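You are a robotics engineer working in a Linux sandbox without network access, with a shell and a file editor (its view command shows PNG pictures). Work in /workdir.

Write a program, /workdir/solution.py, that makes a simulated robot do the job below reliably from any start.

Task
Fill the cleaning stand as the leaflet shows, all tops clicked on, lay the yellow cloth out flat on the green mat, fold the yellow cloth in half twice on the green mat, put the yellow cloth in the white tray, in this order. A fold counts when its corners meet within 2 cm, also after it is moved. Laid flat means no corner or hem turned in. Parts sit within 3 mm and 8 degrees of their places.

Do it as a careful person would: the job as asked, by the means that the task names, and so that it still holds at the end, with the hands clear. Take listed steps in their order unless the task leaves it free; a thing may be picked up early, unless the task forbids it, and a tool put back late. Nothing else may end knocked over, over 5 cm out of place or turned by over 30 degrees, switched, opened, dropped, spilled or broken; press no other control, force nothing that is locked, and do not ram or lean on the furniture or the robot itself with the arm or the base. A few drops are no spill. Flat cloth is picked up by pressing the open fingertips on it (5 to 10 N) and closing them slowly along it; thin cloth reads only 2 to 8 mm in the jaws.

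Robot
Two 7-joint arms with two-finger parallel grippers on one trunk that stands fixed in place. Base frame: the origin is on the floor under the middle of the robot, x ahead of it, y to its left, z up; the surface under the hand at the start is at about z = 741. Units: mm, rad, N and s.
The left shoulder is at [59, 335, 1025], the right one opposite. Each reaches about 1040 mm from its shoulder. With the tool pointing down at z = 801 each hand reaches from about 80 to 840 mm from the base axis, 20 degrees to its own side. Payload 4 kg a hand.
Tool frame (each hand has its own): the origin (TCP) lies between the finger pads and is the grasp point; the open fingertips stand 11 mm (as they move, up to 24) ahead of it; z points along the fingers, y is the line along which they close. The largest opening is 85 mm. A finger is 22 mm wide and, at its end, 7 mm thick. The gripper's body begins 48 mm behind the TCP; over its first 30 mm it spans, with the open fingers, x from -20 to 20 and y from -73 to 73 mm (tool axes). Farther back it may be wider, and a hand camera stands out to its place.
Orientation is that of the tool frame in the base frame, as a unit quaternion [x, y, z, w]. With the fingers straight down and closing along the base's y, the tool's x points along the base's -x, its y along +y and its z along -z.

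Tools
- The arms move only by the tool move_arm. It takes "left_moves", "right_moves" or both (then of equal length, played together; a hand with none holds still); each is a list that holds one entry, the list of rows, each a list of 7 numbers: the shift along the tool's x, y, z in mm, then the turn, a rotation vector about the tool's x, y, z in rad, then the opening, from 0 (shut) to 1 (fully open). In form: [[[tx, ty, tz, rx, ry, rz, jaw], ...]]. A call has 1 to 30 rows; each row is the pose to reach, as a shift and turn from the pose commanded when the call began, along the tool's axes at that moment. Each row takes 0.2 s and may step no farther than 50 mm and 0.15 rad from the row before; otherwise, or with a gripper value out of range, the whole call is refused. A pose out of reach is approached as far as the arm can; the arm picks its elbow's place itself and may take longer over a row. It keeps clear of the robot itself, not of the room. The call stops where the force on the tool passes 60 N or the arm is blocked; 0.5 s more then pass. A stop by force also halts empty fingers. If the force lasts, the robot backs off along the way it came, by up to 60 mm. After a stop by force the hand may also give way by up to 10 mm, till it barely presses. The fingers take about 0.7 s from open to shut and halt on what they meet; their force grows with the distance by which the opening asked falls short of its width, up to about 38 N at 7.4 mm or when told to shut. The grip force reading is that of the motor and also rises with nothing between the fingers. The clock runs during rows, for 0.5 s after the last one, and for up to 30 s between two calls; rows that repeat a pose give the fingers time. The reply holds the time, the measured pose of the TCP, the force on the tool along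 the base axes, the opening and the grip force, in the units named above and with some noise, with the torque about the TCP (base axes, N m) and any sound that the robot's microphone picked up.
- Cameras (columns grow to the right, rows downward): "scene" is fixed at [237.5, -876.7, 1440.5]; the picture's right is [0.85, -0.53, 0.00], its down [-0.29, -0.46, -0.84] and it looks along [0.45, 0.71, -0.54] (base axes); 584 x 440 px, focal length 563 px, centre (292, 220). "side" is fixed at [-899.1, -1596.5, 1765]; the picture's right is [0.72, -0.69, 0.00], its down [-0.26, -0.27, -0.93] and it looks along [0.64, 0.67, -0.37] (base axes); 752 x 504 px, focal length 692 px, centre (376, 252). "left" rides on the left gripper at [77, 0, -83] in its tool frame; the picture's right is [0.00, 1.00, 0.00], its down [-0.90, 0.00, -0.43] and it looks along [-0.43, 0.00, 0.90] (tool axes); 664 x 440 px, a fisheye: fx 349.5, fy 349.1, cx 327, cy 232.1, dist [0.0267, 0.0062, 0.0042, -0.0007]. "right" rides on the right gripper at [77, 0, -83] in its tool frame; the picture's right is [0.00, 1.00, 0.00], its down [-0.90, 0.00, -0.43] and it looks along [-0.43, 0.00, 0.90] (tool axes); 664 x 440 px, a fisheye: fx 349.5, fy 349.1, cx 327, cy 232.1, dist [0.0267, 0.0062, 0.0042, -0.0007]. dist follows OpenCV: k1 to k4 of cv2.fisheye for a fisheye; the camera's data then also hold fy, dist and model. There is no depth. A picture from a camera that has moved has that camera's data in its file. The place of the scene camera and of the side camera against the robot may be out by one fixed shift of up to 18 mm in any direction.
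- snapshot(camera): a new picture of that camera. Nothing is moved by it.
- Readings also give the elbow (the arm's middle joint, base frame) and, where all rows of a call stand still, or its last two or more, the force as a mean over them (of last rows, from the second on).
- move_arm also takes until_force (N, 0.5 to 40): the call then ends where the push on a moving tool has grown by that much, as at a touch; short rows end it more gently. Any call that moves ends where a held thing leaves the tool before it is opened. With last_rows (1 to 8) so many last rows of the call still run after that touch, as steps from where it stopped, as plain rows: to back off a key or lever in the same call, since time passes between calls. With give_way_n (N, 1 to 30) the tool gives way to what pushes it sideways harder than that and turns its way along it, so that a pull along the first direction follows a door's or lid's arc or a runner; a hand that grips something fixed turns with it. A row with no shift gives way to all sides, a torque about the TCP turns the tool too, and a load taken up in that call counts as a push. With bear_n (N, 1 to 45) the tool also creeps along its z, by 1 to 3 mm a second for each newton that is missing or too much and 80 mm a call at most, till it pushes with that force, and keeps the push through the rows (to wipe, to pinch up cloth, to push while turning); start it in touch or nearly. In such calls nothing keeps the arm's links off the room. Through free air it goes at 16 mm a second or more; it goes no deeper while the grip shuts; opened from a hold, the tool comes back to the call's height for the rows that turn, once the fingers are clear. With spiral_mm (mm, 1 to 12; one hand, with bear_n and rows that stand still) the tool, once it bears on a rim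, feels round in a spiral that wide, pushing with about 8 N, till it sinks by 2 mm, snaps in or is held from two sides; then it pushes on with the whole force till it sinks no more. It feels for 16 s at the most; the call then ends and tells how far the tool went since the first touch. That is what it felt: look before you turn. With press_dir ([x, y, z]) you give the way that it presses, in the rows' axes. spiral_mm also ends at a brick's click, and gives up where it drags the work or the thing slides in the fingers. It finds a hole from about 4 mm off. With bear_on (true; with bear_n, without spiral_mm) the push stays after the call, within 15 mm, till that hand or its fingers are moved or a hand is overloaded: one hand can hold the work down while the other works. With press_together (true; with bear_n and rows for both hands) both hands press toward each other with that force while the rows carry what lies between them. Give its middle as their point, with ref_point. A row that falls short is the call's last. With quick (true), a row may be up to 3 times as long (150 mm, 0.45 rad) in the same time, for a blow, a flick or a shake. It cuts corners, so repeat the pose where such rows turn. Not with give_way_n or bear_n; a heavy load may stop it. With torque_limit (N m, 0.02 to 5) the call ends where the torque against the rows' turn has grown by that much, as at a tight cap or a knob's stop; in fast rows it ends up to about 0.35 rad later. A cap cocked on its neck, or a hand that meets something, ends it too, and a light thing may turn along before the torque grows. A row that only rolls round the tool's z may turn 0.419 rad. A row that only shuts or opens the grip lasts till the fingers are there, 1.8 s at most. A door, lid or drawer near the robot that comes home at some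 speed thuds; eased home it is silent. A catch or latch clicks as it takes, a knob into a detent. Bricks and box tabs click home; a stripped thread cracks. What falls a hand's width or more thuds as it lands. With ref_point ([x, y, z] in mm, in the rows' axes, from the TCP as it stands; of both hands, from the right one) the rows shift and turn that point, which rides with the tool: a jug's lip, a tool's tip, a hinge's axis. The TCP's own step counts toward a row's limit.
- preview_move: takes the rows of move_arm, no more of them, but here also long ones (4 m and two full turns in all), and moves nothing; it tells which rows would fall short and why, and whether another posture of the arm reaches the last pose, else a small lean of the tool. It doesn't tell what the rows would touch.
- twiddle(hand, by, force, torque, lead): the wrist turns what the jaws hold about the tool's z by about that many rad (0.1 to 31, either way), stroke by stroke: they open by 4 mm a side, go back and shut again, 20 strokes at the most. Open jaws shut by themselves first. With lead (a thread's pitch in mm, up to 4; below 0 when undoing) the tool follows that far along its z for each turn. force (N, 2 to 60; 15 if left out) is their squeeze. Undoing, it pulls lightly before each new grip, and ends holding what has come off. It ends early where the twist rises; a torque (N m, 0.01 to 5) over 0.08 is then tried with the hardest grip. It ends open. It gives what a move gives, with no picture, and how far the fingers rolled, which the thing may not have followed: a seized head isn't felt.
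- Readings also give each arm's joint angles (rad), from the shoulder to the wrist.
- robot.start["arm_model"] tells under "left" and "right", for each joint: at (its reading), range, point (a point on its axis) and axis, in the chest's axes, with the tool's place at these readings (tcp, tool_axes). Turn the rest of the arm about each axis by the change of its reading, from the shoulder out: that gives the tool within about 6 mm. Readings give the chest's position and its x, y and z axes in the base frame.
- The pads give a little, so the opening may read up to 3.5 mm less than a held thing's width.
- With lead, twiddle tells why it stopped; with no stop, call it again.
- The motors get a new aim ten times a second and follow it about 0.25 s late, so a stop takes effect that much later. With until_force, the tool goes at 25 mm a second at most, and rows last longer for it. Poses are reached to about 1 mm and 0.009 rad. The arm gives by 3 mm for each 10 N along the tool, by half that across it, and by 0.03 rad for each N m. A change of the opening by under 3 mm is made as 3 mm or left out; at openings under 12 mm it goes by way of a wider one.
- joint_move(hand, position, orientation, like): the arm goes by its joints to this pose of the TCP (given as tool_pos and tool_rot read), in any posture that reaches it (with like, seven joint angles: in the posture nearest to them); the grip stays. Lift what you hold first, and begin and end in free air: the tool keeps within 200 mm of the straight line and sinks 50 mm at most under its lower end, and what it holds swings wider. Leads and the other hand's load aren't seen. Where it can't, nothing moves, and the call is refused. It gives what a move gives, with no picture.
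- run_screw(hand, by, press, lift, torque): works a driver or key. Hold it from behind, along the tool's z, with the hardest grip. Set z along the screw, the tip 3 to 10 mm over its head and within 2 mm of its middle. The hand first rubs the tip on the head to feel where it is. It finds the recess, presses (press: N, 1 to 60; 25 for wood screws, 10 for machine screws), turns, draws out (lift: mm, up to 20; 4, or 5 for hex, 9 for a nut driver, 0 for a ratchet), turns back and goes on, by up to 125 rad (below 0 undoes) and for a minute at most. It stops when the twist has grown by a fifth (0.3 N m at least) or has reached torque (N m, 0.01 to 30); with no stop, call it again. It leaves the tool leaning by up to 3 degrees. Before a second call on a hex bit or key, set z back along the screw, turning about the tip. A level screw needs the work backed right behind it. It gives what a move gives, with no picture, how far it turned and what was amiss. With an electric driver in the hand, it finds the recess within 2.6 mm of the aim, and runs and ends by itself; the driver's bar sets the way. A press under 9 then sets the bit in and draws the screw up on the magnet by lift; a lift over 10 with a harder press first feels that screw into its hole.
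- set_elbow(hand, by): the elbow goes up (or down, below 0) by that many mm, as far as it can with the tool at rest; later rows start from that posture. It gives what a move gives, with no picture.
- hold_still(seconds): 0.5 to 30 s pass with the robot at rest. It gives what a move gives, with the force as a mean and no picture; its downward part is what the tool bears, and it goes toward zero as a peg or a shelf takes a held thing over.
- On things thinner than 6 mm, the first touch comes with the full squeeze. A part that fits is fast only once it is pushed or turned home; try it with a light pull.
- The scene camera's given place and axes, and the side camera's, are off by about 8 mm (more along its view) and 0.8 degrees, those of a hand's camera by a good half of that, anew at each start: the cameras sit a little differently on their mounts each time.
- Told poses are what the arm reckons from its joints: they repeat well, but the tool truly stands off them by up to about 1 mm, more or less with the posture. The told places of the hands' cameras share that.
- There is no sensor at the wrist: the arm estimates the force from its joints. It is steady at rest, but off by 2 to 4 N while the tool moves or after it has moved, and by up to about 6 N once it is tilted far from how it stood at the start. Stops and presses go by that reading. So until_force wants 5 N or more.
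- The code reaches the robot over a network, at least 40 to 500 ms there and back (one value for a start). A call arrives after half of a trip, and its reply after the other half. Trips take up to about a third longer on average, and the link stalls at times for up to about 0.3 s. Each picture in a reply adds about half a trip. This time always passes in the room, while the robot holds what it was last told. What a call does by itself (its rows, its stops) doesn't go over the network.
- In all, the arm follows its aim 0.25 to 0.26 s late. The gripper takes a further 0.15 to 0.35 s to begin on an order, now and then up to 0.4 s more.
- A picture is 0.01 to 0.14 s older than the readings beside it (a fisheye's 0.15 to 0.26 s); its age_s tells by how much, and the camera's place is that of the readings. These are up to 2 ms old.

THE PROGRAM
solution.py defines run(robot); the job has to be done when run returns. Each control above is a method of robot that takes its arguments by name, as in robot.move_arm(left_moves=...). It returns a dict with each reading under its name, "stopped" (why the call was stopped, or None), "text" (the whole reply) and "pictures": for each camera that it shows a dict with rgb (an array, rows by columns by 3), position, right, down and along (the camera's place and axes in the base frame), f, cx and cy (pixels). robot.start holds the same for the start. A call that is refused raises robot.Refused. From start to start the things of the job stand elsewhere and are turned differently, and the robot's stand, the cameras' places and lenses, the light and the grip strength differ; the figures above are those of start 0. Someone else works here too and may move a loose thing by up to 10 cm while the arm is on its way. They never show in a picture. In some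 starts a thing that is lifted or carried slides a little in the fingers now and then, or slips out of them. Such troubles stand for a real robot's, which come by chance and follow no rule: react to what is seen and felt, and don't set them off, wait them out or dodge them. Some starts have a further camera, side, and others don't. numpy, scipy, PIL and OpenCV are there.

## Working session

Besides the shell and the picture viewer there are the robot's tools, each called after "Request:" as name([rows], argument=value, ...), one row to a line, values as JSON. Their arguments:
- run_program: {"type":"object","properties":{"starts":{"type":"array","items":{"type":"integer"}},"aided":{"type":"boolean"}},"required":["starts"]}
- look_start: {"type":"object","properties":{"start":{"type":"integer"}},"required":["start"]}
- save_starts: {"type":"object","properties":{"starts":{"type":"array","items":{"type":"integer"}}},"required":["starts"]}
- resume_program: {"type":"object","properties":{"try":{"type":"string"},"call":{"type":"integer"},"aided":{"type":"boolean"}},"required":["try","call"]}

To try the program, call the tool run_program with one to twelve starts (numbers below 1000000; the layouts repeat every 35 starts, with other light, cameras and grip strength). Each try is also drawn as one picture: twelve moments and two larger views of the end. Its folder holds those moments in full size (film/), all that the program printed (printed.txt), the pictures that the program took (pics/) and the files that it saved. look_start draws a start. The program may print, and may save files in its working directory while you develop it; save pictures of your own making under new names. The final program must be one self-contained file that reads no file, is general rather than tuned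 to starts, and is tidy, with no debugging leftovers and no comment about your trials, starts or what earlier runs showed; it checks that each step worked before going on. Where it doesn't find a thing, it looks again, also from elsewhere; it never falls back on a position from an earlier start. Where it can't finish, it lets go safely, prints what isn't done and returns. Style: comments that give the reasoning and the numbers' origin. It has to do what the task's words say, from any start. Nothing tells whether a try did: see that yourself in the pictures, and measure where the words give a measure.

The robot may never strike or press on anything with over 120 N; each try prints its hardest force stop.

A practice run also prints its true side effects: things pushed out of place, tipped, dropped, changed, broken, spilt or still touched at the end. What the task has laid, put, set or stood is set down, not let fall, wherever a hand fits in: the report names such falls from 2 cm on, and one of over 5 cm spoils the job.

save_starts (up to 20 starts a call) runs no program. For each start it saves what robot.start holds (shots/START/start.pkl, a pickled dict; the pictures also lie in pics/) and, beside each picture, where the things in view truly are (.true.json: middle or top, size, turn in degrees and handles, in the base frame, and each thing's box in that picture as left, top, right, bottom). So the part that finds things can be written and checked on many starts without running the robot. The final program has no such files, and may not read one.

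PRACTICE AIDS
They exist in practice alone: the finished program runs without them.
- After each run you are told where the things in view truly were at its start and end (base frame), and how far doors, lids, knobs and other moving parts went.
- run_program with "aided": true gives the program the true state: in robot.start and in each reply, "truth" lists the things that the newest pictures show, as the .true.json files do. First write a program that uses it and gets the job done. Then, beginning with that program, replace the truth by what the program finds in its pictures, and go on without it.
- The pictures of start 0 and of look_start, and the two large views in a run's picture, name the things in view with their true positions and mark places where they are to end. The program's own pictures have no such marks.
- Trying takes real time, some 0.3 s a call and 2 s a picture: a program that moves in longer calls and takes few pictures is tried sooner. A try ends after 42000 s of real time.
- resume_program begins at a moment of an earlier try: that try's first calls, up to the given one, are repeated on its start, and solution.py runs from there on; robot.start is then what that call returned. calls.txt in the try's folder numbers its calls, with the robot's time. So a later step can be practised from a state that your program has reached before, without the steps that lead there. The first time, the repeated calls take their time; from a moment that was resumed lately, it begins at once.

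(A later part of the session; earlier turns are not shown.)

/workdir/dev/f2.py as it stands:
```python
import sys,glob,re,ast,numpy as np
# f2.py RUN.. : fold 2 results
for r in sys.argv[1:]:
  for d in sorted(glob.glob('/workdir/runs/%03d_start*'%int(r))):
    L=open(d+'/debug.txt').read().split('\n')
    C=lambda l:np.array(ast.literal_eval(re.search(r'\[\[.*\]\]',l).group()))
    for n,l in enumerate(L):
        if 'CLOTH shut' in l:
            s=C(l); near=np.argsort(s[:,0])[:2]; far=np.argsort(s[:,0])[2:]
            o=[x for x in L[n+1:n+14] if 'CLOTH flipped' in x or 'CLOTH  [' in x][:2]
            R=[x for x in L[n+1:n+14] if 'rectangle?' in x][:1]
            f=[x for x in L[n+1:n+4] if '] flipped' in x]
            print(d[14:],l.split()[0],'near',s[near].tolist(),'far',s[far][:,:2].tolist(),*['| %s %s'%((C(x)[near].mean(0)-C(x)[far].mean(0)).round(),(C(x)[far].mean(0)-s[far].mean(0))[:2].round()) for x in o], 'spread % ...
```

```bash
cd /workdir; python3 dev/cs.py 62 | cut -c1-900; python3 dev/f2.py 62 | cut -c1-200; cd dev; python3 t_tow2.py 62
```

```text
26: stand(0 troubles) | .30#72 r0.0 P2.6 l1.9 c327 .52#83 P2.6 .66#86 | .92#87 f1.3 P3.2/8.3 .80#93 | 1.01#94 FLAT P2.6/2.6 | .50#100 oh22/20 R(9,3,0.97,0) F3.2:2.4/3.2:2.4 | .27#109 S12 R(6,10,0.96,0) E5.1 S10 | .25#114 S12 R(5,5,0.95,0) in-2 Done.
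30: stand(1 troubles) | .29#81 r2.4 l2.0 c326 .47#93 !(no second corner lies open) r2.0 c352 l2.0 c331 .52#110 P2.4 .72#113 | .93#114 f1.5 P3.2/2.8 .80#120 | 1.01#121 FLAT P2.4/2.4 | .50#127 oh27/28 R(4,3,0.97,0) F3.2:2.6/2.8:10.4 | .26#136 S5 R(3,5,0.97,0) E5.6 S6 | .25#141 S9 R(2,1,0.98,0) in-27 Done.
31: stand(0 troubles) | .29#72 P4.8 l2.0 c240 r2.0 c302 l2.0 c321 .32#97 P3.2 .29#100 !(the cloth lies doubled) l2.4 c233 r2.0 c323 l2.0 c316 .43#120 P2.7 .69#123 | .98#124 f-3.1 P2.4/3.2 | .88#130 f3.1 P3.2/3.6 | .71#136 P2.7 l2.0 c255 r2.0 c283 l2.0 c298 .50#158 !(no second corner lies open) r2.0 c305 l2.0 c305 .44#174 P2.4 .72#177 NOT:he yellow cloth. Reason: dev time limit.
37: stand(0 troubles) | .28#71 r8.8 l2.0 c280 r2.0 c334 l2.0 c317 .48#100 P2.0 .77#103 | .95#104 f3.1 P3.6/0.0 !(the cloth is not in the fingers) | .88#109 f-0.1 P7.2/2.3 .82#115 | 1.01#116 FLAT P2.3/2.3 | .50#122 oh24/26 R(3,3,0.97,0) F3.2:2.1/3.2:2.2 | .26#131 S10 R(5,8,0.95,0) E4.8 S10 | .25#136 S9 R(4,3,0.94,51) in-12 Done.
38: stand(0 troubles) | .25#71 r2.8 l1.9 c287 .50#80 P2.5 .58#83 | .71#84 f1.2 P6.8/4.3 .79#90 | 1.00#91 FLAT P2.5/2.5 | .49#97 oh28/27 R(-1,2,0.98,0) F3.1:2.2/3.1:2.3 | .26#106 S10 R(0.7,10,0.97,0) E4.7 S9 | .25#111 S8 R(1,2,0.97,0) in-12 Done.
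39: stand(1 troubles) | .21#78 r2.3 l2.9 c196 r2.3 c285 l2.9 c254 r3.9 c249 l2.9 c235 r2.9 c231 l2.1 c305 .36#144 P2.3 .41#147 | .83#148 f1.5 P8.3/6.0 .77#154 | .99#155 f1.6 P2.3/2.9 .82#161 | 1.00#162 FLAT P2.3/2.3 | .49#168 oh25/27 R(9,2,0.95,0) F2.9:6.1/2.9:13.5 NOT:he yellow cloth. Reason: dev time limit.
40: stand(0 troubles) | .23#71 r2.4 l2.0 c308 .50#82 !(no second corner lies open) r2.0 c315 l1.6 c328 .49#100 P2.4 .71#103 | .96#104 f1.5 P7.6/2.8 .81#110 | 1.01#111 FLAT P2.4/2.4 | .50#117 oh25/26 R(5,3,0.98,0) F3.2:3.8/2.4:12.3 | .26#126 S7 R(6,6,0.97,0) E4.0 S6 | .26#131 S9 R(2,4,0.98,0) in-13 Done.
44: stand(2 troubles) | .28#89 r2.4 l2.1 c294 .48#99 !(no second corner lies open) r2.1 c324 l2.1 c321 .52#116 P2.1 .76#119 | .94#120 f1.4 P3.3/2.4 .83#126 | 1.01#127 FLAT P3.6/2.4 | .45#133 oh31/35 R(-0.,-0.5,0.90,0) F2.4:17.9/3.3:49.7 | .25#142 S28 R(2,4,0.96,520) P2.7 l2.1 c316 .33#154 P3.3 .31#157 !(the cloth lies doubled) l2.7 c230 r2.1 c304 l2.1 c309 .39#181 !(no second corner lies open) r1.5 c311 l1.5 c307 .41#196 P3.3 .33#199 !(the cloth lies doubled) !(dev time limit) NOT:he yellow cloth. Reason: dev time limit.
45: stand(0 troubles) | .23#74 r8.9 !(commanded pose is now the measured one) | .25#76 r3.1 l1.9 c257 r1.9 c324 l1.9 c329 .44#104 P2.4 .71#107 | .97#108 f1.5 P2.9/2.4 .77#114 | 1.01#115 f0.0 P2.9/2.9 .85#121 | 1.00#122 FLAT P2.4/2.4 | .51#128 oh26/23 R(6,4,0.97,0) F3.6:1.7/2.9:12.9 | .26#137 S16 R(2,6,0.98,0) E4.3 S16 | .25#142 S13 R(2,2,0.96,0) in-25 Done.
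46: stand(0 troubles) | .23#71 r2.7 l2.0 c287 .51#80 P2.3 .41#83 | .60#84 P2.0 l2.0 c300 .35#96 !(no second corner lies open) r2.0 c331 l2.0 c333 .49#113 P2.7 .71#116 | 1.00#117 FLAT P2.3/2.3 | .49#123 oh29/23 R(-0.5,2,0.97,0) F2.7:4.4/2.7:11.0 | .26#132 S9 R(4,7,0.97,0) E4.3 S8 | .24#137 S7 R(3,0.42,0.92,0) in-18 Done.
47: stand(0 troubles) | .31#76 r0.0 P2.3 l2.0 c315 .45#87 !(no second corner lies open) r2.0 c310 l2.0 c307 .52#105 P2.0 .74#108 | .95#109 f1.5 P3.2/10.4 .74#115 | 1.01#116 FLAT P4.0/3.6 | .51#122 oh21/25 R(11,2,0.98,0) F3.2:4.3/2.3:18.0 | .26#131 S11 R(8,7,0.96,0) E5.6 S10 | .26#136 S8 R(5,5,0.96,0) in-3 Done.
48: stand(2 troubles) | .25#89 r3.2 l2.1 c298 .44#98 P3.2 .74#101 | .92#102 f1.5 P3.2/2.3 .79#108 | 1.00#109 FLAT P2.3/3.7 | .49#115 oh28/26 R(-1,3,0.97,0) F3.2:1.3/2.1:10.9 | .26#124 S22 R(2,9,0.96,0) E4.8 S22 | .27#129 S34 R(23,3,0.92,0) !( is no place to take hold of the cloth) | .27#130 S34 P4.8 l2.1 c294 .48#139 P2.8 .66#142 | .99#143 f1.5 P10.8/2.3 .83#149 | 1.00#150 FLAT P2.3/2.3 | .50#156 oh24/25 R(7,3,0.97,0) F9.9:1.3/2.3:15.6 | .25#165 S9 R(3,6,0.95,0) E5.5 S9 | .24#170 S12 R(2,-0.4,0.96,0) in-23 Done.
062_start26 [489|p104] near [[-264, 34, 11], [-263, 41, 15]] far [[29, 30], [30, 29]] | [ 0. -2. 26.] [0. 0.] | [6. 6. 2.] [ 1. -0.] spread 12  [5.5 9.5] 0.968 [(' -4.4', ' -1.7'), ('  0.6', ' -0.8')]
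062_start30 [574|p131] near [[-272, 28, 9], [-270, 33, 13]] far [[24, 41], [25, 43]] | [ -1. -10.  25.] [0. 0.] | [0. 2. 4.] [0. 0.] spread 5  [3.27 5.46] 0.9 [(' -1.3', ' -0.3'), ('  0.3', '  0.6')]
062_start37 [553|p126] near [[-271, 31, 9], [-271, 33, 12]] far [[25, 41], [25, 43]] | [ 2. -8. 24.] [0. 0.] | [7. 2. 4.] [0. 0.] spread 10  [5.01 7.51] 0.9 [(' -0.4', '  1.8'), ('  3.1', '  0.2')]
062_start38 [473|p101] near [[-271, 36, 13], [-267, 38, 15]] far [[25, 41], [26, 40]] | [-3. -4. 28.] [0. 0.] | [-2.  8.  2.] [0. 0.] spread 10  [0.7  9.62] 0.9 [('  2.5', '  1.8'), ('  2.6', ' -0.2')
062_start39 [701|p172] near [[-271, 39, 14], [-264, 27, 8]] far [[19, 44], [23, 42]] | [ -5. -10.  24.] [0. 0.] spread 30 [] [(' -3.5', '  1.2'), ('  2.6', '  0.7')]
062_start40 [526|p121] near [[-271, 36, 15], [-270, 32, 12]] far [[23, 43], [26, 42]] | [ 0. -9. 28.] [-0.  0.] | [4. 0. 3.] [0. 0.] spread 7  [5.74 5.58] 0.9 [('  2.5', '  4.6'), (' -2.3', ' -1. ')]
062_start44 [605|p137] near [[-284, 26, 8], [-258, 19, 3]] far [[11, 43], [15, 43]] | [ -7. -18.  16.] [0. 0.] | [  2. -16.  12.] [0. 0.] spread 28  [1.53 4.5 ] 0.9 [(' -1.3', '  1.7'), ('  1.4', ' -0
062_start45 [592|p132] near [[-272, 41, 16], [-268, 39, 14]] far [[20, 44], [29, 42]] | [ 4. -4. 28.] [0. 0.] | [10.  4.  5.] [2. 0.] spread 16  [1.5 6.5] 0.982 [('  0.4', ' -0.9'), (' 2.6', ' 0.3')]
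062_start46 [558|p127] near [[-267, 37, 12], [-265, 39, 14]] far [[26, 29], [28, 28]] | [-2. -4. 28.] [0. 0.] | [2. 6. 4.] [0. 0.] spread 9  [3.67 7.02] 0.9 [(' -0.4', ' -1.3'), (' -0.9', '  0.4')]
062_start47 [573|p126] near [[-272, 32, 10], [-271, 38, 14]] far [[24, 42], [26, 43]] | [ 2. -6. 26.] [0. 0.] | [8. 2. 4.] [0. 0.] spread 11  [7.82 6.68] 0.9 [('  0. ', '  3.4'), ('  0.6', '  0.1')]
062_start48 [548|p119] near [[-275, 27, 5], [-268, 34, 9]] far [[22, 42], [26, 41]] | [  2. -12.  21.] [0. 0.] | [  6. -15.   6.] [0. 0.] spread 22  [2.23 8.81] 0.9 [(' -2.5', '  1. '), ('  1.3', ' -0
062_start48 [756|p160] near [[-272, 32, 13], [-268, 29, 8]] far [[25, 41], [29, 41]] | [-1. -9. 24.] [0. 0.] | [2. 1. 5.] [0. 0.] spread 9  [3.37 5.62] 0.9 [(' -1. ', '  0.2'), ('  2.1', ' -1.2')]
62:26 [-135.  -51.  -99.] hand -92 pad -92 packet -77 len 137 lean 0.10 tipz 23 spread 10 -> 12 21
      upper-lower along/across [-8.  1.] [-0. 10.] change [8. 8.]
62:30 [-133.  -51.  -22.] hand -16 pad -17 packet -22 len 135 lean 0.37 tipz 26 spread 6 -> 9 9
      upper-lower along/across [-0. -1.] [3. 2.] change [3. 3.]
62:37 [-132.  -63.  -14.] hand -8 pad -9 packet -25 len 130 lean 0.49 tipz 25 spread 10 -> 9 8
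      upper-lower along/across [-7.  4.] [-5.  5.] change [2. 1.]
62:38 [-133.  -67.  -57.] hand -50 pad -52 packet -49 len 148 lean 0.37 tipz 26 spread 9 -> 8 8
      upper-lower along/across [-2. -7.] [ 3. -4.] change [5. 2.]
62:40 [-134.  -71.  -28.] hand -21 pad -21 packet -21 len 145 lean 0.21 tipz 24 spread 6 -> 9 8
      upper-lower along/across [-2.  3.] [3. 4.] change [5. 1.]
62:45 [-133.  -57.  -35.] hand -28 pad -29 packet -34 len 140 lean 0.28 tipz 24 spread 16 -> 13 11
      upper-lower along/across [-10.   4.] [-5.  7.] change [5. 3.]
62:46 [-137.  -60.  -11.] hand -4 pad -5 packet -11 len 135 lean 0.37 tipz 25 spread 8 -> 7 9
      upper-lower along/across [-3. -3.] [ 0. -2.] change [4. 0.]
62:47 [-133.  -66.  -13.] hand -7 pad -7 packet 4 len 143 lean 0.29 tipz 25 spread 10 -> 8 27
      upper-lower along/across [-5.  4.] [-1.  6.] change [5. 1.]
62:48 [-134.  -56.  -11.] hand -4 pad -4 packet -5 len 139 lean 0.34 tipz 24 spread 22 -> 34 13
      upper-lower along/across [ 6. 15.] [21. 18.] change [15.  4.]
62:48 [-134.  -57.  -11.] hand -4 pad -4 packet -14 len 137 lean 0.35 tipz 24 spread 9 -> 12 13
      upper-lower along/across [-2.  1.] [0. 6.] change [2. 4.]
```

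```bash
cd /workdir && cp -r dev/src dev/src_r62 && wc -l dev/src/*.py && cat dev/src/80_folder.py
```

```text
    78 dev/src/00_head.py
    38 dev/src/05_gripper.py
   106 dev/src/10_cam.py
   282 dev/src/20_arm.py
   128 dev/src/30_mat.py
   116 dev/src/40_partmodel.py
   165 dev/src/45_partsight.py
    71 dev/src/50_stand.py
   128 dev/src/55_bench.py
   353 dev/src/60_fitter.py
   199 dev/src/70_clothsight.py
   283 dev/src/75_clothhands.py
   323 dev/src/80_folder.py
    53 dev/src/90_main.py
  2323 total

# ---------------------------------------------------------------- spreading and folding

MARGIN = 14.0  # from the middle of a finger to the cloth's edge beside it: half its width and 3 mm
OVERHANG = 26.5  # enough of the strip beyond the bench's edge to be gripped; more would droop too far
CLOTH_STEPS = 40  # five will do when all goes well
STRIP_Y = -40.0  # where the strip is laid: the left hand stays well off the stand


class Folder:
    """Spreads, folds and puts away the cloth. Places are in the mat's axes."""

    def __init__(self, rig, bench):
        self.rig, self.mat, self.hands = rig, bench.mat, ClothHands(rig, bench)
        self.place = np.array([-80.0, -370.0, 0.0])  # where to look first
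        self.folds = 0  # how often the cloth was folded since it lay flat
        self.shakes = self.lays = 0  # how often it was shaken out, and laid again since
        self.suspect = np.zeros(3)  # toward the edge that was let go last: it may be a turned-in hem
        self.open_corner = None  # where the second fold was to bring all corners together
        self.towed_way = None  # once it is on its way to the tray: from its middle to where both folds meet

    def look(self):
        park(self.rig, "left")
        patch = self.hands.see(self.place)
        self.place = patch.middle
        return patch

    def find_tray(self):
        """Look from two sides, and from more if that doesn't show it."""
        views = []
        for x, y, yaw in ((200, -320, -0.5), (200, -320, 0.3), (100, -430, -0.9), (260, -200, 0.0)):
            views.append(self.rig.look_at("right", self.mat.to_base([x, y, 0]), 380, pitched(self.mat.yaw + yaw, 0.75), 0.36))
            if len(views) > 1 and (tray := search_tray(views, self.mat)):
                return tray
        raise Trouble("the white tray is not in view")

    def lay_abreast(self, end, way, hang, drag, half=0.0, yaw=0.0):
        """Lift the cloth with both hands until it hangs free, turn to face `yaw`, stretch it to twice
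        `half` if it is held closer, and lay it out toward `way`; the hands' middle ends at `end`."""
        hands = self.hands
        middle, apart, facing = hands.grips()
        hands.carry({hand: [(at_height(hands.tips(hand), max(90, middle[2])), hands.yaw(hand), 0)] for hand in HANDS})
        top, *path = laying_path(np.array(end, float), way, hang, drag)
        hands.carry_abreast(list(zip(np.linspace(at_height(middle, top[2]), top, 7), np.linspace(facing, yaw, 7))), apart)
        hands.widen(half)
        half = hands.grips()[1] if half > apart else apart
        print('abreast', half, *[self.rig.force(h) for h in HANDS]); CLOTH_(self.mat, 'hang') #DEV
        hands.carry_abreast([(place, yaw) for place in path], half, stride=25)
        self.place = at_height(end - way * hang / 3, 0)

    def take_hold(self, patch):
        """Get the cloth into the right hand by as few layers as can be: layers that are crushed
        together stay puckered. Best is a smooth place, else a heap's rim."""
        hands, (smooth, radius) = self.hands, patch.smooth_place()
        heaped = radius < 52
        tips = [patch.outline[np.argmax(patch.outline @ heading(2.0 - 1.3 * k))] for k in range(5 * heaped)]
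        spots = [(tip + 30 * patch.inward(tip), bearing(patch.inward(tip))) for tip in tips]
        poses = []
        for spot, way in spots + [(smooth, 0.8 * self.shakes)]:
            with contextlib.suppress(Trouble):
                yaws = sorted(wrap(way + np.array([0, np.pi])), key=lambda yaw: abs(yaw + 0.3))
                poses.append(hands.pinch_pose("right", spot, yaws))
        if not poses:
            raise Trouble("there is no place to take hold of the cloth")
        pos, rot = poses[self.shakes % len(poses)]
        self.shakes += 1
        hands.approach(patch, {"right": (pos, rot)}, 0)
        self.rig.go("right", pos + 12 * UP, rot, stride=12)
        if not (heaped and hands.shut_on("right")):  # a pleat that stands up needs no pressing
            hands.gather({"right": (pos, rot)})
        hands.carry({"right": [(at_height(place, z), hands.yaw("right"), 0)
                               for place, z in ((hands.tips("right"), 70), (patch.middle, 300))]})

    def shake_out(self, patch):
        """Passed from hand to hand by whatever hangs lowest, the cloth untangles and comes to hang by two
        opposite corners. Whatever fails after that, one hand keeps its corner, and the passing goes on."""
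        hands = self.hands
        self.folds, self.towed_way, self.lays, self.suspect = 0, None, 0, np.zeros(3)
        self.take_hold(patch)
        for attempt in range(5):
            if self.rig.state['time_s'] > TIME_LIMIT: raise Trouble('dev time limit') #DEV
            if firm := "left" in hands.holding:  # only a corner that was taken in the air is sure to stand a pull
                hands.hand_over("right")
            hands.hand_over("left")
            if hands.grips()[1] > 135 and self.rig.opening("left") < 2.6:  # it hung long, and this is one layer
                try:
                    hands.widen(190 * firm)
                    self.change_to_next_corner(attempt)
                    return self.lay_flat(CLOTH / 2 - 22, 25)
                except Trouble as trouble:
                    print('TROUBLE', trouble) #DEV
                    if not hands.keep_one_hold():
                        raise
        raise Trouble("the cloth stays tangled")

    def change_to_next_corner(self, attempt):
        """Laid out by two opposite corners, the cloth is a triangle of two layers. The right hand
        changes over to its apex, which is a neighbour of the left hand's corner."""
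        hands, held = self.hands, np.array([10.0, 165.0, 0.0])
        self.lay_abreast(held - hands.grips()[1] * LEFT + (TRAY_RIM + 5) * UP, AHEAD, 240, 100)
        hands.release(["right"])
        patch = hands.see(held - [75, 225, 0], whole=False)
        corner = patch.next_corner(held)
        along = corner.edges[1]
        print('next', corner.tip, corner.flaw, norm(corner.tip - held), along @ unit(held - corner.tip)) #DEV
        if corner.flaw > 2 + attempt / 2:  # if no better one comes, a blunt one has to do
            raise Trouble("no second corner lies open")
        grip = corner.tip + MARGIN * along + (6 + PINCH / 2) * across(-along)
        hands.pinch(patch, {"right": hands.pinch_pose("right", grip, bearing(-along) + np.array([0, 0.3, 0.6, 0.9]))}, 0)

    def poses_abreast(self, left, right, shift, turns=None):
        """For a pinch with both hands at the ends of a line, moved by `shift`. Each hand's camera stands
        that turn off the way which the pair faces: if not given, outward, but never toward the wrists' stops."""
        along = unit(left - right)
        facing = bearing(-across(along))
        turns = turns or ((np.pi / 2, -np.pi / 2) if abs(facing) < 0.6 else [-np.copysign(np.pi / 2, facing)] * 2)
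        grips = (left - MARGIN * along + shift, right + MARGIN * along + shift)
        poses = {hand: self.hands.pinch_pose(hand, grip, [facing + own]) for hand, grip, own in zip(HANDS, grips, turns)}
        if abs(facing) > 1.9 or not self.rig.arms_fit(poses):
            raise Trouble("the arms would be in each other's way")
        return poses

    def lay_flat(self, half=0.0, y=0.0):
        """Lay the cloth, held by two corners, toward the robot and on over the bench's edge, where the
        pinched hem falls out by its weight. Then draw it back onto the mat, pressing on its far corners.
        One hand or the other has it all the time, so it can't slide off the bench."""
        hands = self.hands
        self.lay_abreast([BENCH_FRONT - 30, y, 20], -AHEAD, 255, 110, half)
        hands.release(["left"])
        patch = hands.see([-140, y + 70, 0], whole=False, hand="left")
        if patch.area < 0.4 * CLOTH ** 2:
            raise Trouble("the cloth lies doubled")
        inner = patch.inner(21)
        right = inner[np.argmax(inner @ (AHEAD - LEFT))]
        crowding = np.maximum(180 - np.linalg.norm(inner - right, axis=1), 0)  # the hands need that much room
        starts = {"left": inner[np.argmax(inner @ (AHEAD + LEFT) - 20 * crowding)], "right": right}
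        spin, goals = 0.0, {hand: (CLOTH / 2 - 22) * (AHEAD + side * LEFT) - 30 * AHEAD for hand, side in SIDES.items()}
        if norm(starts["left"] - right) < 0.72 * CLOTH:
            # The left side is turned in. The right one is swung round to where both hands can take it.
            spin = np.clip(-0.42 - bearing(right - hands.tips("right")), -0.8, 0)
            goals = {hand: [73, -138, 0] + turn(spin * UP) @ (start - right) for hand, start in starts.items()}
        print('tug', starts, goals, spin) #DEV
        poses = {hand: hands.pose(start, turn(-spin * UP) @ hands.pinch_pose(hand, goals[hand], [0, -0.8], 15)[1])
                 for hand, start in starts.items()}
        for hand, pose in poses.items():
            if hand in hands.holding:
                hands.release([hand])
            hands.approach(patch, {hand: pose}, 0, 0)
            hands.touch(hand, *pose)
        hands.slide({hand: goals[hand] - starts[hand] for hand in HANDS},
                    [(share, 0, 0) for share in (0, 0, *np.linspace(0, 1, 20), 1, 1)], spin, bear_n=6)
        self.place, self.suspect = -30 * AHEAD, -heading(spin)

    def spread(self, patch):
        """One step toward a flat cloth: it is laid again from one of its edges, or else shaken out."""
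        self.folds, self.towed_way, self.lays = 0, None, self.lays + 1
        plans = []
        for edge, order in itertools.product(patch.true_edges(), (1, -1)):
            side = (edge[1] - edge[0]) / CLOTH
            # Best is an edge that can be laid flat at once, lies away from a possible hem and has its full length.
            merit = (order > 0) + 0.9 * across(side) @ self.suspect + 15 * min(norm(side), 0.97)
            with contextlib.suppress(Trouble):
                plans.append((merit, order, self.poses_abreast(*edge[::order], (8 + PINCH / 2) * unit(across(side)))))
                print('plan %.1f' % bearing(across(side)), order, merit) #DEV
        print('edges', [round(bearing(across(b - a)), 1) for a, b in patch.true_edges()]) #DEV
        if not plans or self.lays > 4 or patch.area < 0.55 * CLOTH ** 2:
            return self.shake_out(patch)
        _, order, poses = max(plans, key=lambda plan: plan[0])
        print('facing %.1f' % bearing(order * across((poses['right'][0] - poses['left'][0]) @ self.mat.rot))) #DEV
        self.hands.pinch(patch, poses)
        if order > 0:
            self.lay_flat()
        else:  # laid away from the robot, it ends with the edge that hung free on the near side
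            self.lay_abreast([45, -15, 45], AHEAD, 245, 75)
            self.hands.release(HANDS)
            self.suspect = AHEAD

    def fold_once(self, patch):
        """Lifted by its middle line, the cloth hangs in two equal halves. It is laid on the mat so, with
        an end of that strip toward the robot, and then drawn on till this end is over the bench's edge."""
        hands = self.hands
        near_left, near_right, far_right, far_left = (corner.point for corner in patch.four_corners())
        hands.pinch(patch, self.poses_abreast((near_left + far_left) / 2, (near_right + far_right) / 2, 0, [-np.pi / 2] * 2))
        end = np.array([BENCH_FRONT - OVERHANG + CLOTH / 2, STRIP_Y - CLOTH / 4 + PINCH / 2, 8])
        self.lay_abreast(end + [85, 85, 0], -LEFT, (CLOTH - PINCH) / 2, 70, yaw=np.pi / 2)
        self.rig.fingers(HANDS, [0] * 5)  # time to settle
        # The lower half lags as it is drawn along; the last stretch, straight across, brings it back in line.
        hands.carry_abreast([(end + 35 * LEFT, np.pi / 2), (end, np.pi / 2)], hands.grips()[1], stride=25)
        self.place = at_height(end + CLOTH / 6 * LEFT, 0)
        # The fold stands between the fingers; as they open, the rear ones tip it over.
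        hands.slide(dict.fromkeys(HANDS, -LEFT),
                    [(2, 0, 20), (6, 0, 40), (14, 0, 60), (24, 0, 60), (34, 2, 60), (44, 10, 60), (48, 30, 60)])

    def fold_again(self, patch):
        """From both sides the hands take the strip's overhanging end by its faces, which is the one sure way
        to get both layers, and turn it over onto the far end by rolling their wrists."""
        rig, mat, way = self.rig, self.mat, -patch.box()[1]
        corners = dict(zip(("right", "left"), (corner.point for corner in patch.four_corners()[2:])))

        def pose(hand, inside, z, opening, angle=0.0, forward=0.0, dip=0.47):
            """With the lower fingertip that far inside the strip's side, after that much of the half turn."""
            side, share = SIDES[hand], (1 - np.cos(angle)) / 2
            # The fingers' links pass the bench with 3 mm to spare. The new fold's bulge takes up
            # 2 mm, and when the end is let go its stiffer right side draws it over by 6.
            run = (corners[hand][0] - BENCH_FRONT + 23) / way[0]
            tip = (corners[hand] + (share * (2 * run - CLOTH - 2) - run + forward) * way
                   + (6 * share - side * inside) * across(way) + z * UP)
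            dip += 0.25 * (angle / np.pi - np.sin(angle))  # as little as keeps the hand off the bench
            rot = (turn((mat.yaw + share * bearing(way)) * UP) @ turn(side * dip * AHEAD) @ turn(angle * LEFT)
                   @ np.column_stack([AHEAD, side * UP, -side * LEFT]))
            return mat.to_base(tip) + rot @ [0, np.copysign(opening / 2, rot[2, 1]), -tip_ahead(opening)], rot

        def move(stages):
            rows = {hand: [(*rig.row_to(hand, *pose(hand, *stage)), stage[2]) for stage in stages + stages[-1:] * 2]
                    for hand in HANDS}
            if (stopped := rig.send(rows)) and self.hands.holding:
                raise Trouble(stopped)

        for hand in ("right", "left"):
            rig.jaws[hand] = 60
            rig.swing_to(hand, *pose(hand, -70, 80, 60, forward=55))
        # The wrists go down first: level with the shoulders, they would be too near to them.
        rig.travel({hand: [pose(hand, -60, 50, 60, forward=run, dip=0.1) for run in (40, 0)] for hand in HANDS},
                   stride=25, within=1.5)
        rig.travel({hand: [pose(hand, -35, -40, 60), pose(hand, 22, -40, 60)] for hand in HANDS}, stride=10, until_force=14)
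        [rig.look(h) for h in HANDS] #DEV
        # The lower fingers lift the end off the bench; pressed down past its edge, it would buckle.
        move([(22, 5 - 45 * opening / 60, opening) for opening in np.linspace(54, TWO_LAYERS, 10)])
        print('faces', [(rig.opening(h), rig.state[h + '_gripper_force']) for h in HANDS]); CLOTH_(mat, 'shut') #DEV
        self.hands.holding = set(HANDS)
        self.hands.check_hold()
        arc = [(27, 5 + 11 * angle / np.pi + 100 * np.sin(angle), TWO_LAYERS, angle) for angle in np.linspace(0, np.pi, 27)[1:]]
        move(arc)
        print('flipped', [(rig.opening(h), rig.force(h)) for h in HANDS]); CLOTH_(mat, 'flipped') #DEV
        self.hands.holding = set()
        move([(27, 16, opening, np.pi) for opening in (12, 20, 28, 36, 36, 36)])
        [rig.look(h) for h in HANDS]; CLOTH_(mat, 'opened', False) #DEV
        move([(inside, 16, 36, np.pi) for inside in np.linspace(27, -45, 12)])
        self.hands.lift(HANDS)
        self.place = (corners["left"] + corners["right"]) / 2 - CLOTH / 4 * way
        self.open_corner = corners["left"]

    def put_away(self, patch):
        """Hung up, the folded cloth would fall open. So it is towed, lying, by the corner where all its
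        layers are joined. It follows like a trailer of 100 mm, which runs 0.12 rad askew."""
        hands, (centre, yaw) = self.hands, self.hands.tray
        corner = patch.farthest(self.towed_way).point
        way = unit(corner - patch.middle)
        hands.pinch_corner(patch, corner, -way)
        first = at_height(hands.tips("right"), 0) - 100 * way
        diagonal = min(yaw + np.pi / 4 * np.array([-3, -1, 1]), key=lambda angle: abs(angle - bearing(centre - first)))
        final, height = diagonal + 0.12, TRAY_RIM + 25
        last = centre + 34 * heading(diagonal) - 100 * heading(final)
        course = bearing(last - first) if norm(last - first) > 120 else bearing(way)
        stages = ([(first, angle, 20 + 28 * (norm(last - first) < 250)) for angle in np.linspace(bearing(way), course, 5)]
                  + [(axle, course, height) for axle in np.linspace(first, last, 8)[1:]]
                  + [(last, angle, height - 5) for angle in np.linspace(course, final, 4)[1:]] + [(last, final, 22)])
        print('tow', np.degrees([bearing(way), course, diagonal])) #DEV
        try:
            hands.carry({"right": [(axle + 100 * heading(angle) + z * UP, angle + np.pi / 2, 0)
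                                   for axle, angle, z in stages]}, stride=15)
        finally:
            self.towed_way = heading(hands.yaw("right") - np.pi / 2)
            self.place = at_height(hands.tips("right"), 0) - 60 * self.towed_way
        hands.release(["right"], 30)

    def is_strip(self, patch):
        """Whether the first fold is good and has its end over the bench's edge."""
        overhangs = [BENCH_FRONT + CLOTH - corner.point[0] for corner in patch.four_corners()[2:]]
        print('overhangs', overhangs) #DEV
        return (patch.is_rectangle(CLOTH - 4, CLOTH / 2, less=24) and patch.creases() < 200
                and np.allclose(overhangs, OVERHANG, atol=10))

    def is_folded(self, patch):
        """Whether the second fold is good: square, smooth, and with no corner beyond the others."""
        beyond = patch.four_corners()[3].point - self.open_corner
        print('beyond', beyond) #DEV
        return patch.is_rectangle(CLOTH / 2, CLOTH / 2) and patch.creases() < 200 and beyond.max() < 17

    def step(self, afresh):
        """Look at the cloth and do what comes next; tells whether all is done."""
        if self.hands.tray is None or self.folds == 2:
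            park(self.rig, "left")
            self.hands.tray = self.find_tray()
        patch = self.look()
        on_mat = square_radius(patch.outline, np.zeros(3), 0) < self.mat.half + 5
        if afresh:
            self.shake_out(patch)
        elif self.towed_way is not None and patch.is_rectangle(CLOTH / 2, CLOTH / 2, less=25, more=22, share=0.82):
            print('in tray', square_radius(patch.outline, *self.hands.tray) - TRAY / 2) #DEV
            if square_radius(patch.outline, *self.hands.tray) < TRAY / 2 + 5:
                return True
            self.put_away(patch)
        elif self.folds == 2 and on_mat and self.is_folded(patch):
            self.towed_way = -AHEAD - LEFT
            self.put_away(patch)
        elif self.folds == 1 and self.is_strip(patch):
            self.fold_again(patch)
            self.folds = 2
        elif on_mat and patch.is_flat():
            print('FLAT', patch.creases()) #DEV
            self.fold_once(patch)
            self.folds = 1
        else:
            self.spread(patch)
        return False

    def finish(self):
        setbacks = 0  # in a row; after three, the cloth is taken up afresh
        for _ in range(CLOTH_STEPS):
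            try:
                print('=====', self.folds, self.rig.state['time_s']) #DEV
                if self.step(afresh=setbacks > 2):
                    return
                setbacks = 0
            except Trouble as trouble:
                print('TROUBLE', trouble) #DEV
                setbacks += 1
                self.hands.let_go()
                if setbacks > 7:
                    raise
            if self.rig.state['time_s'] > TIME_LIMIT: raise Trouble('dev time limit') #DEV
        raise Trouble("the cloth takes too many tries")
```

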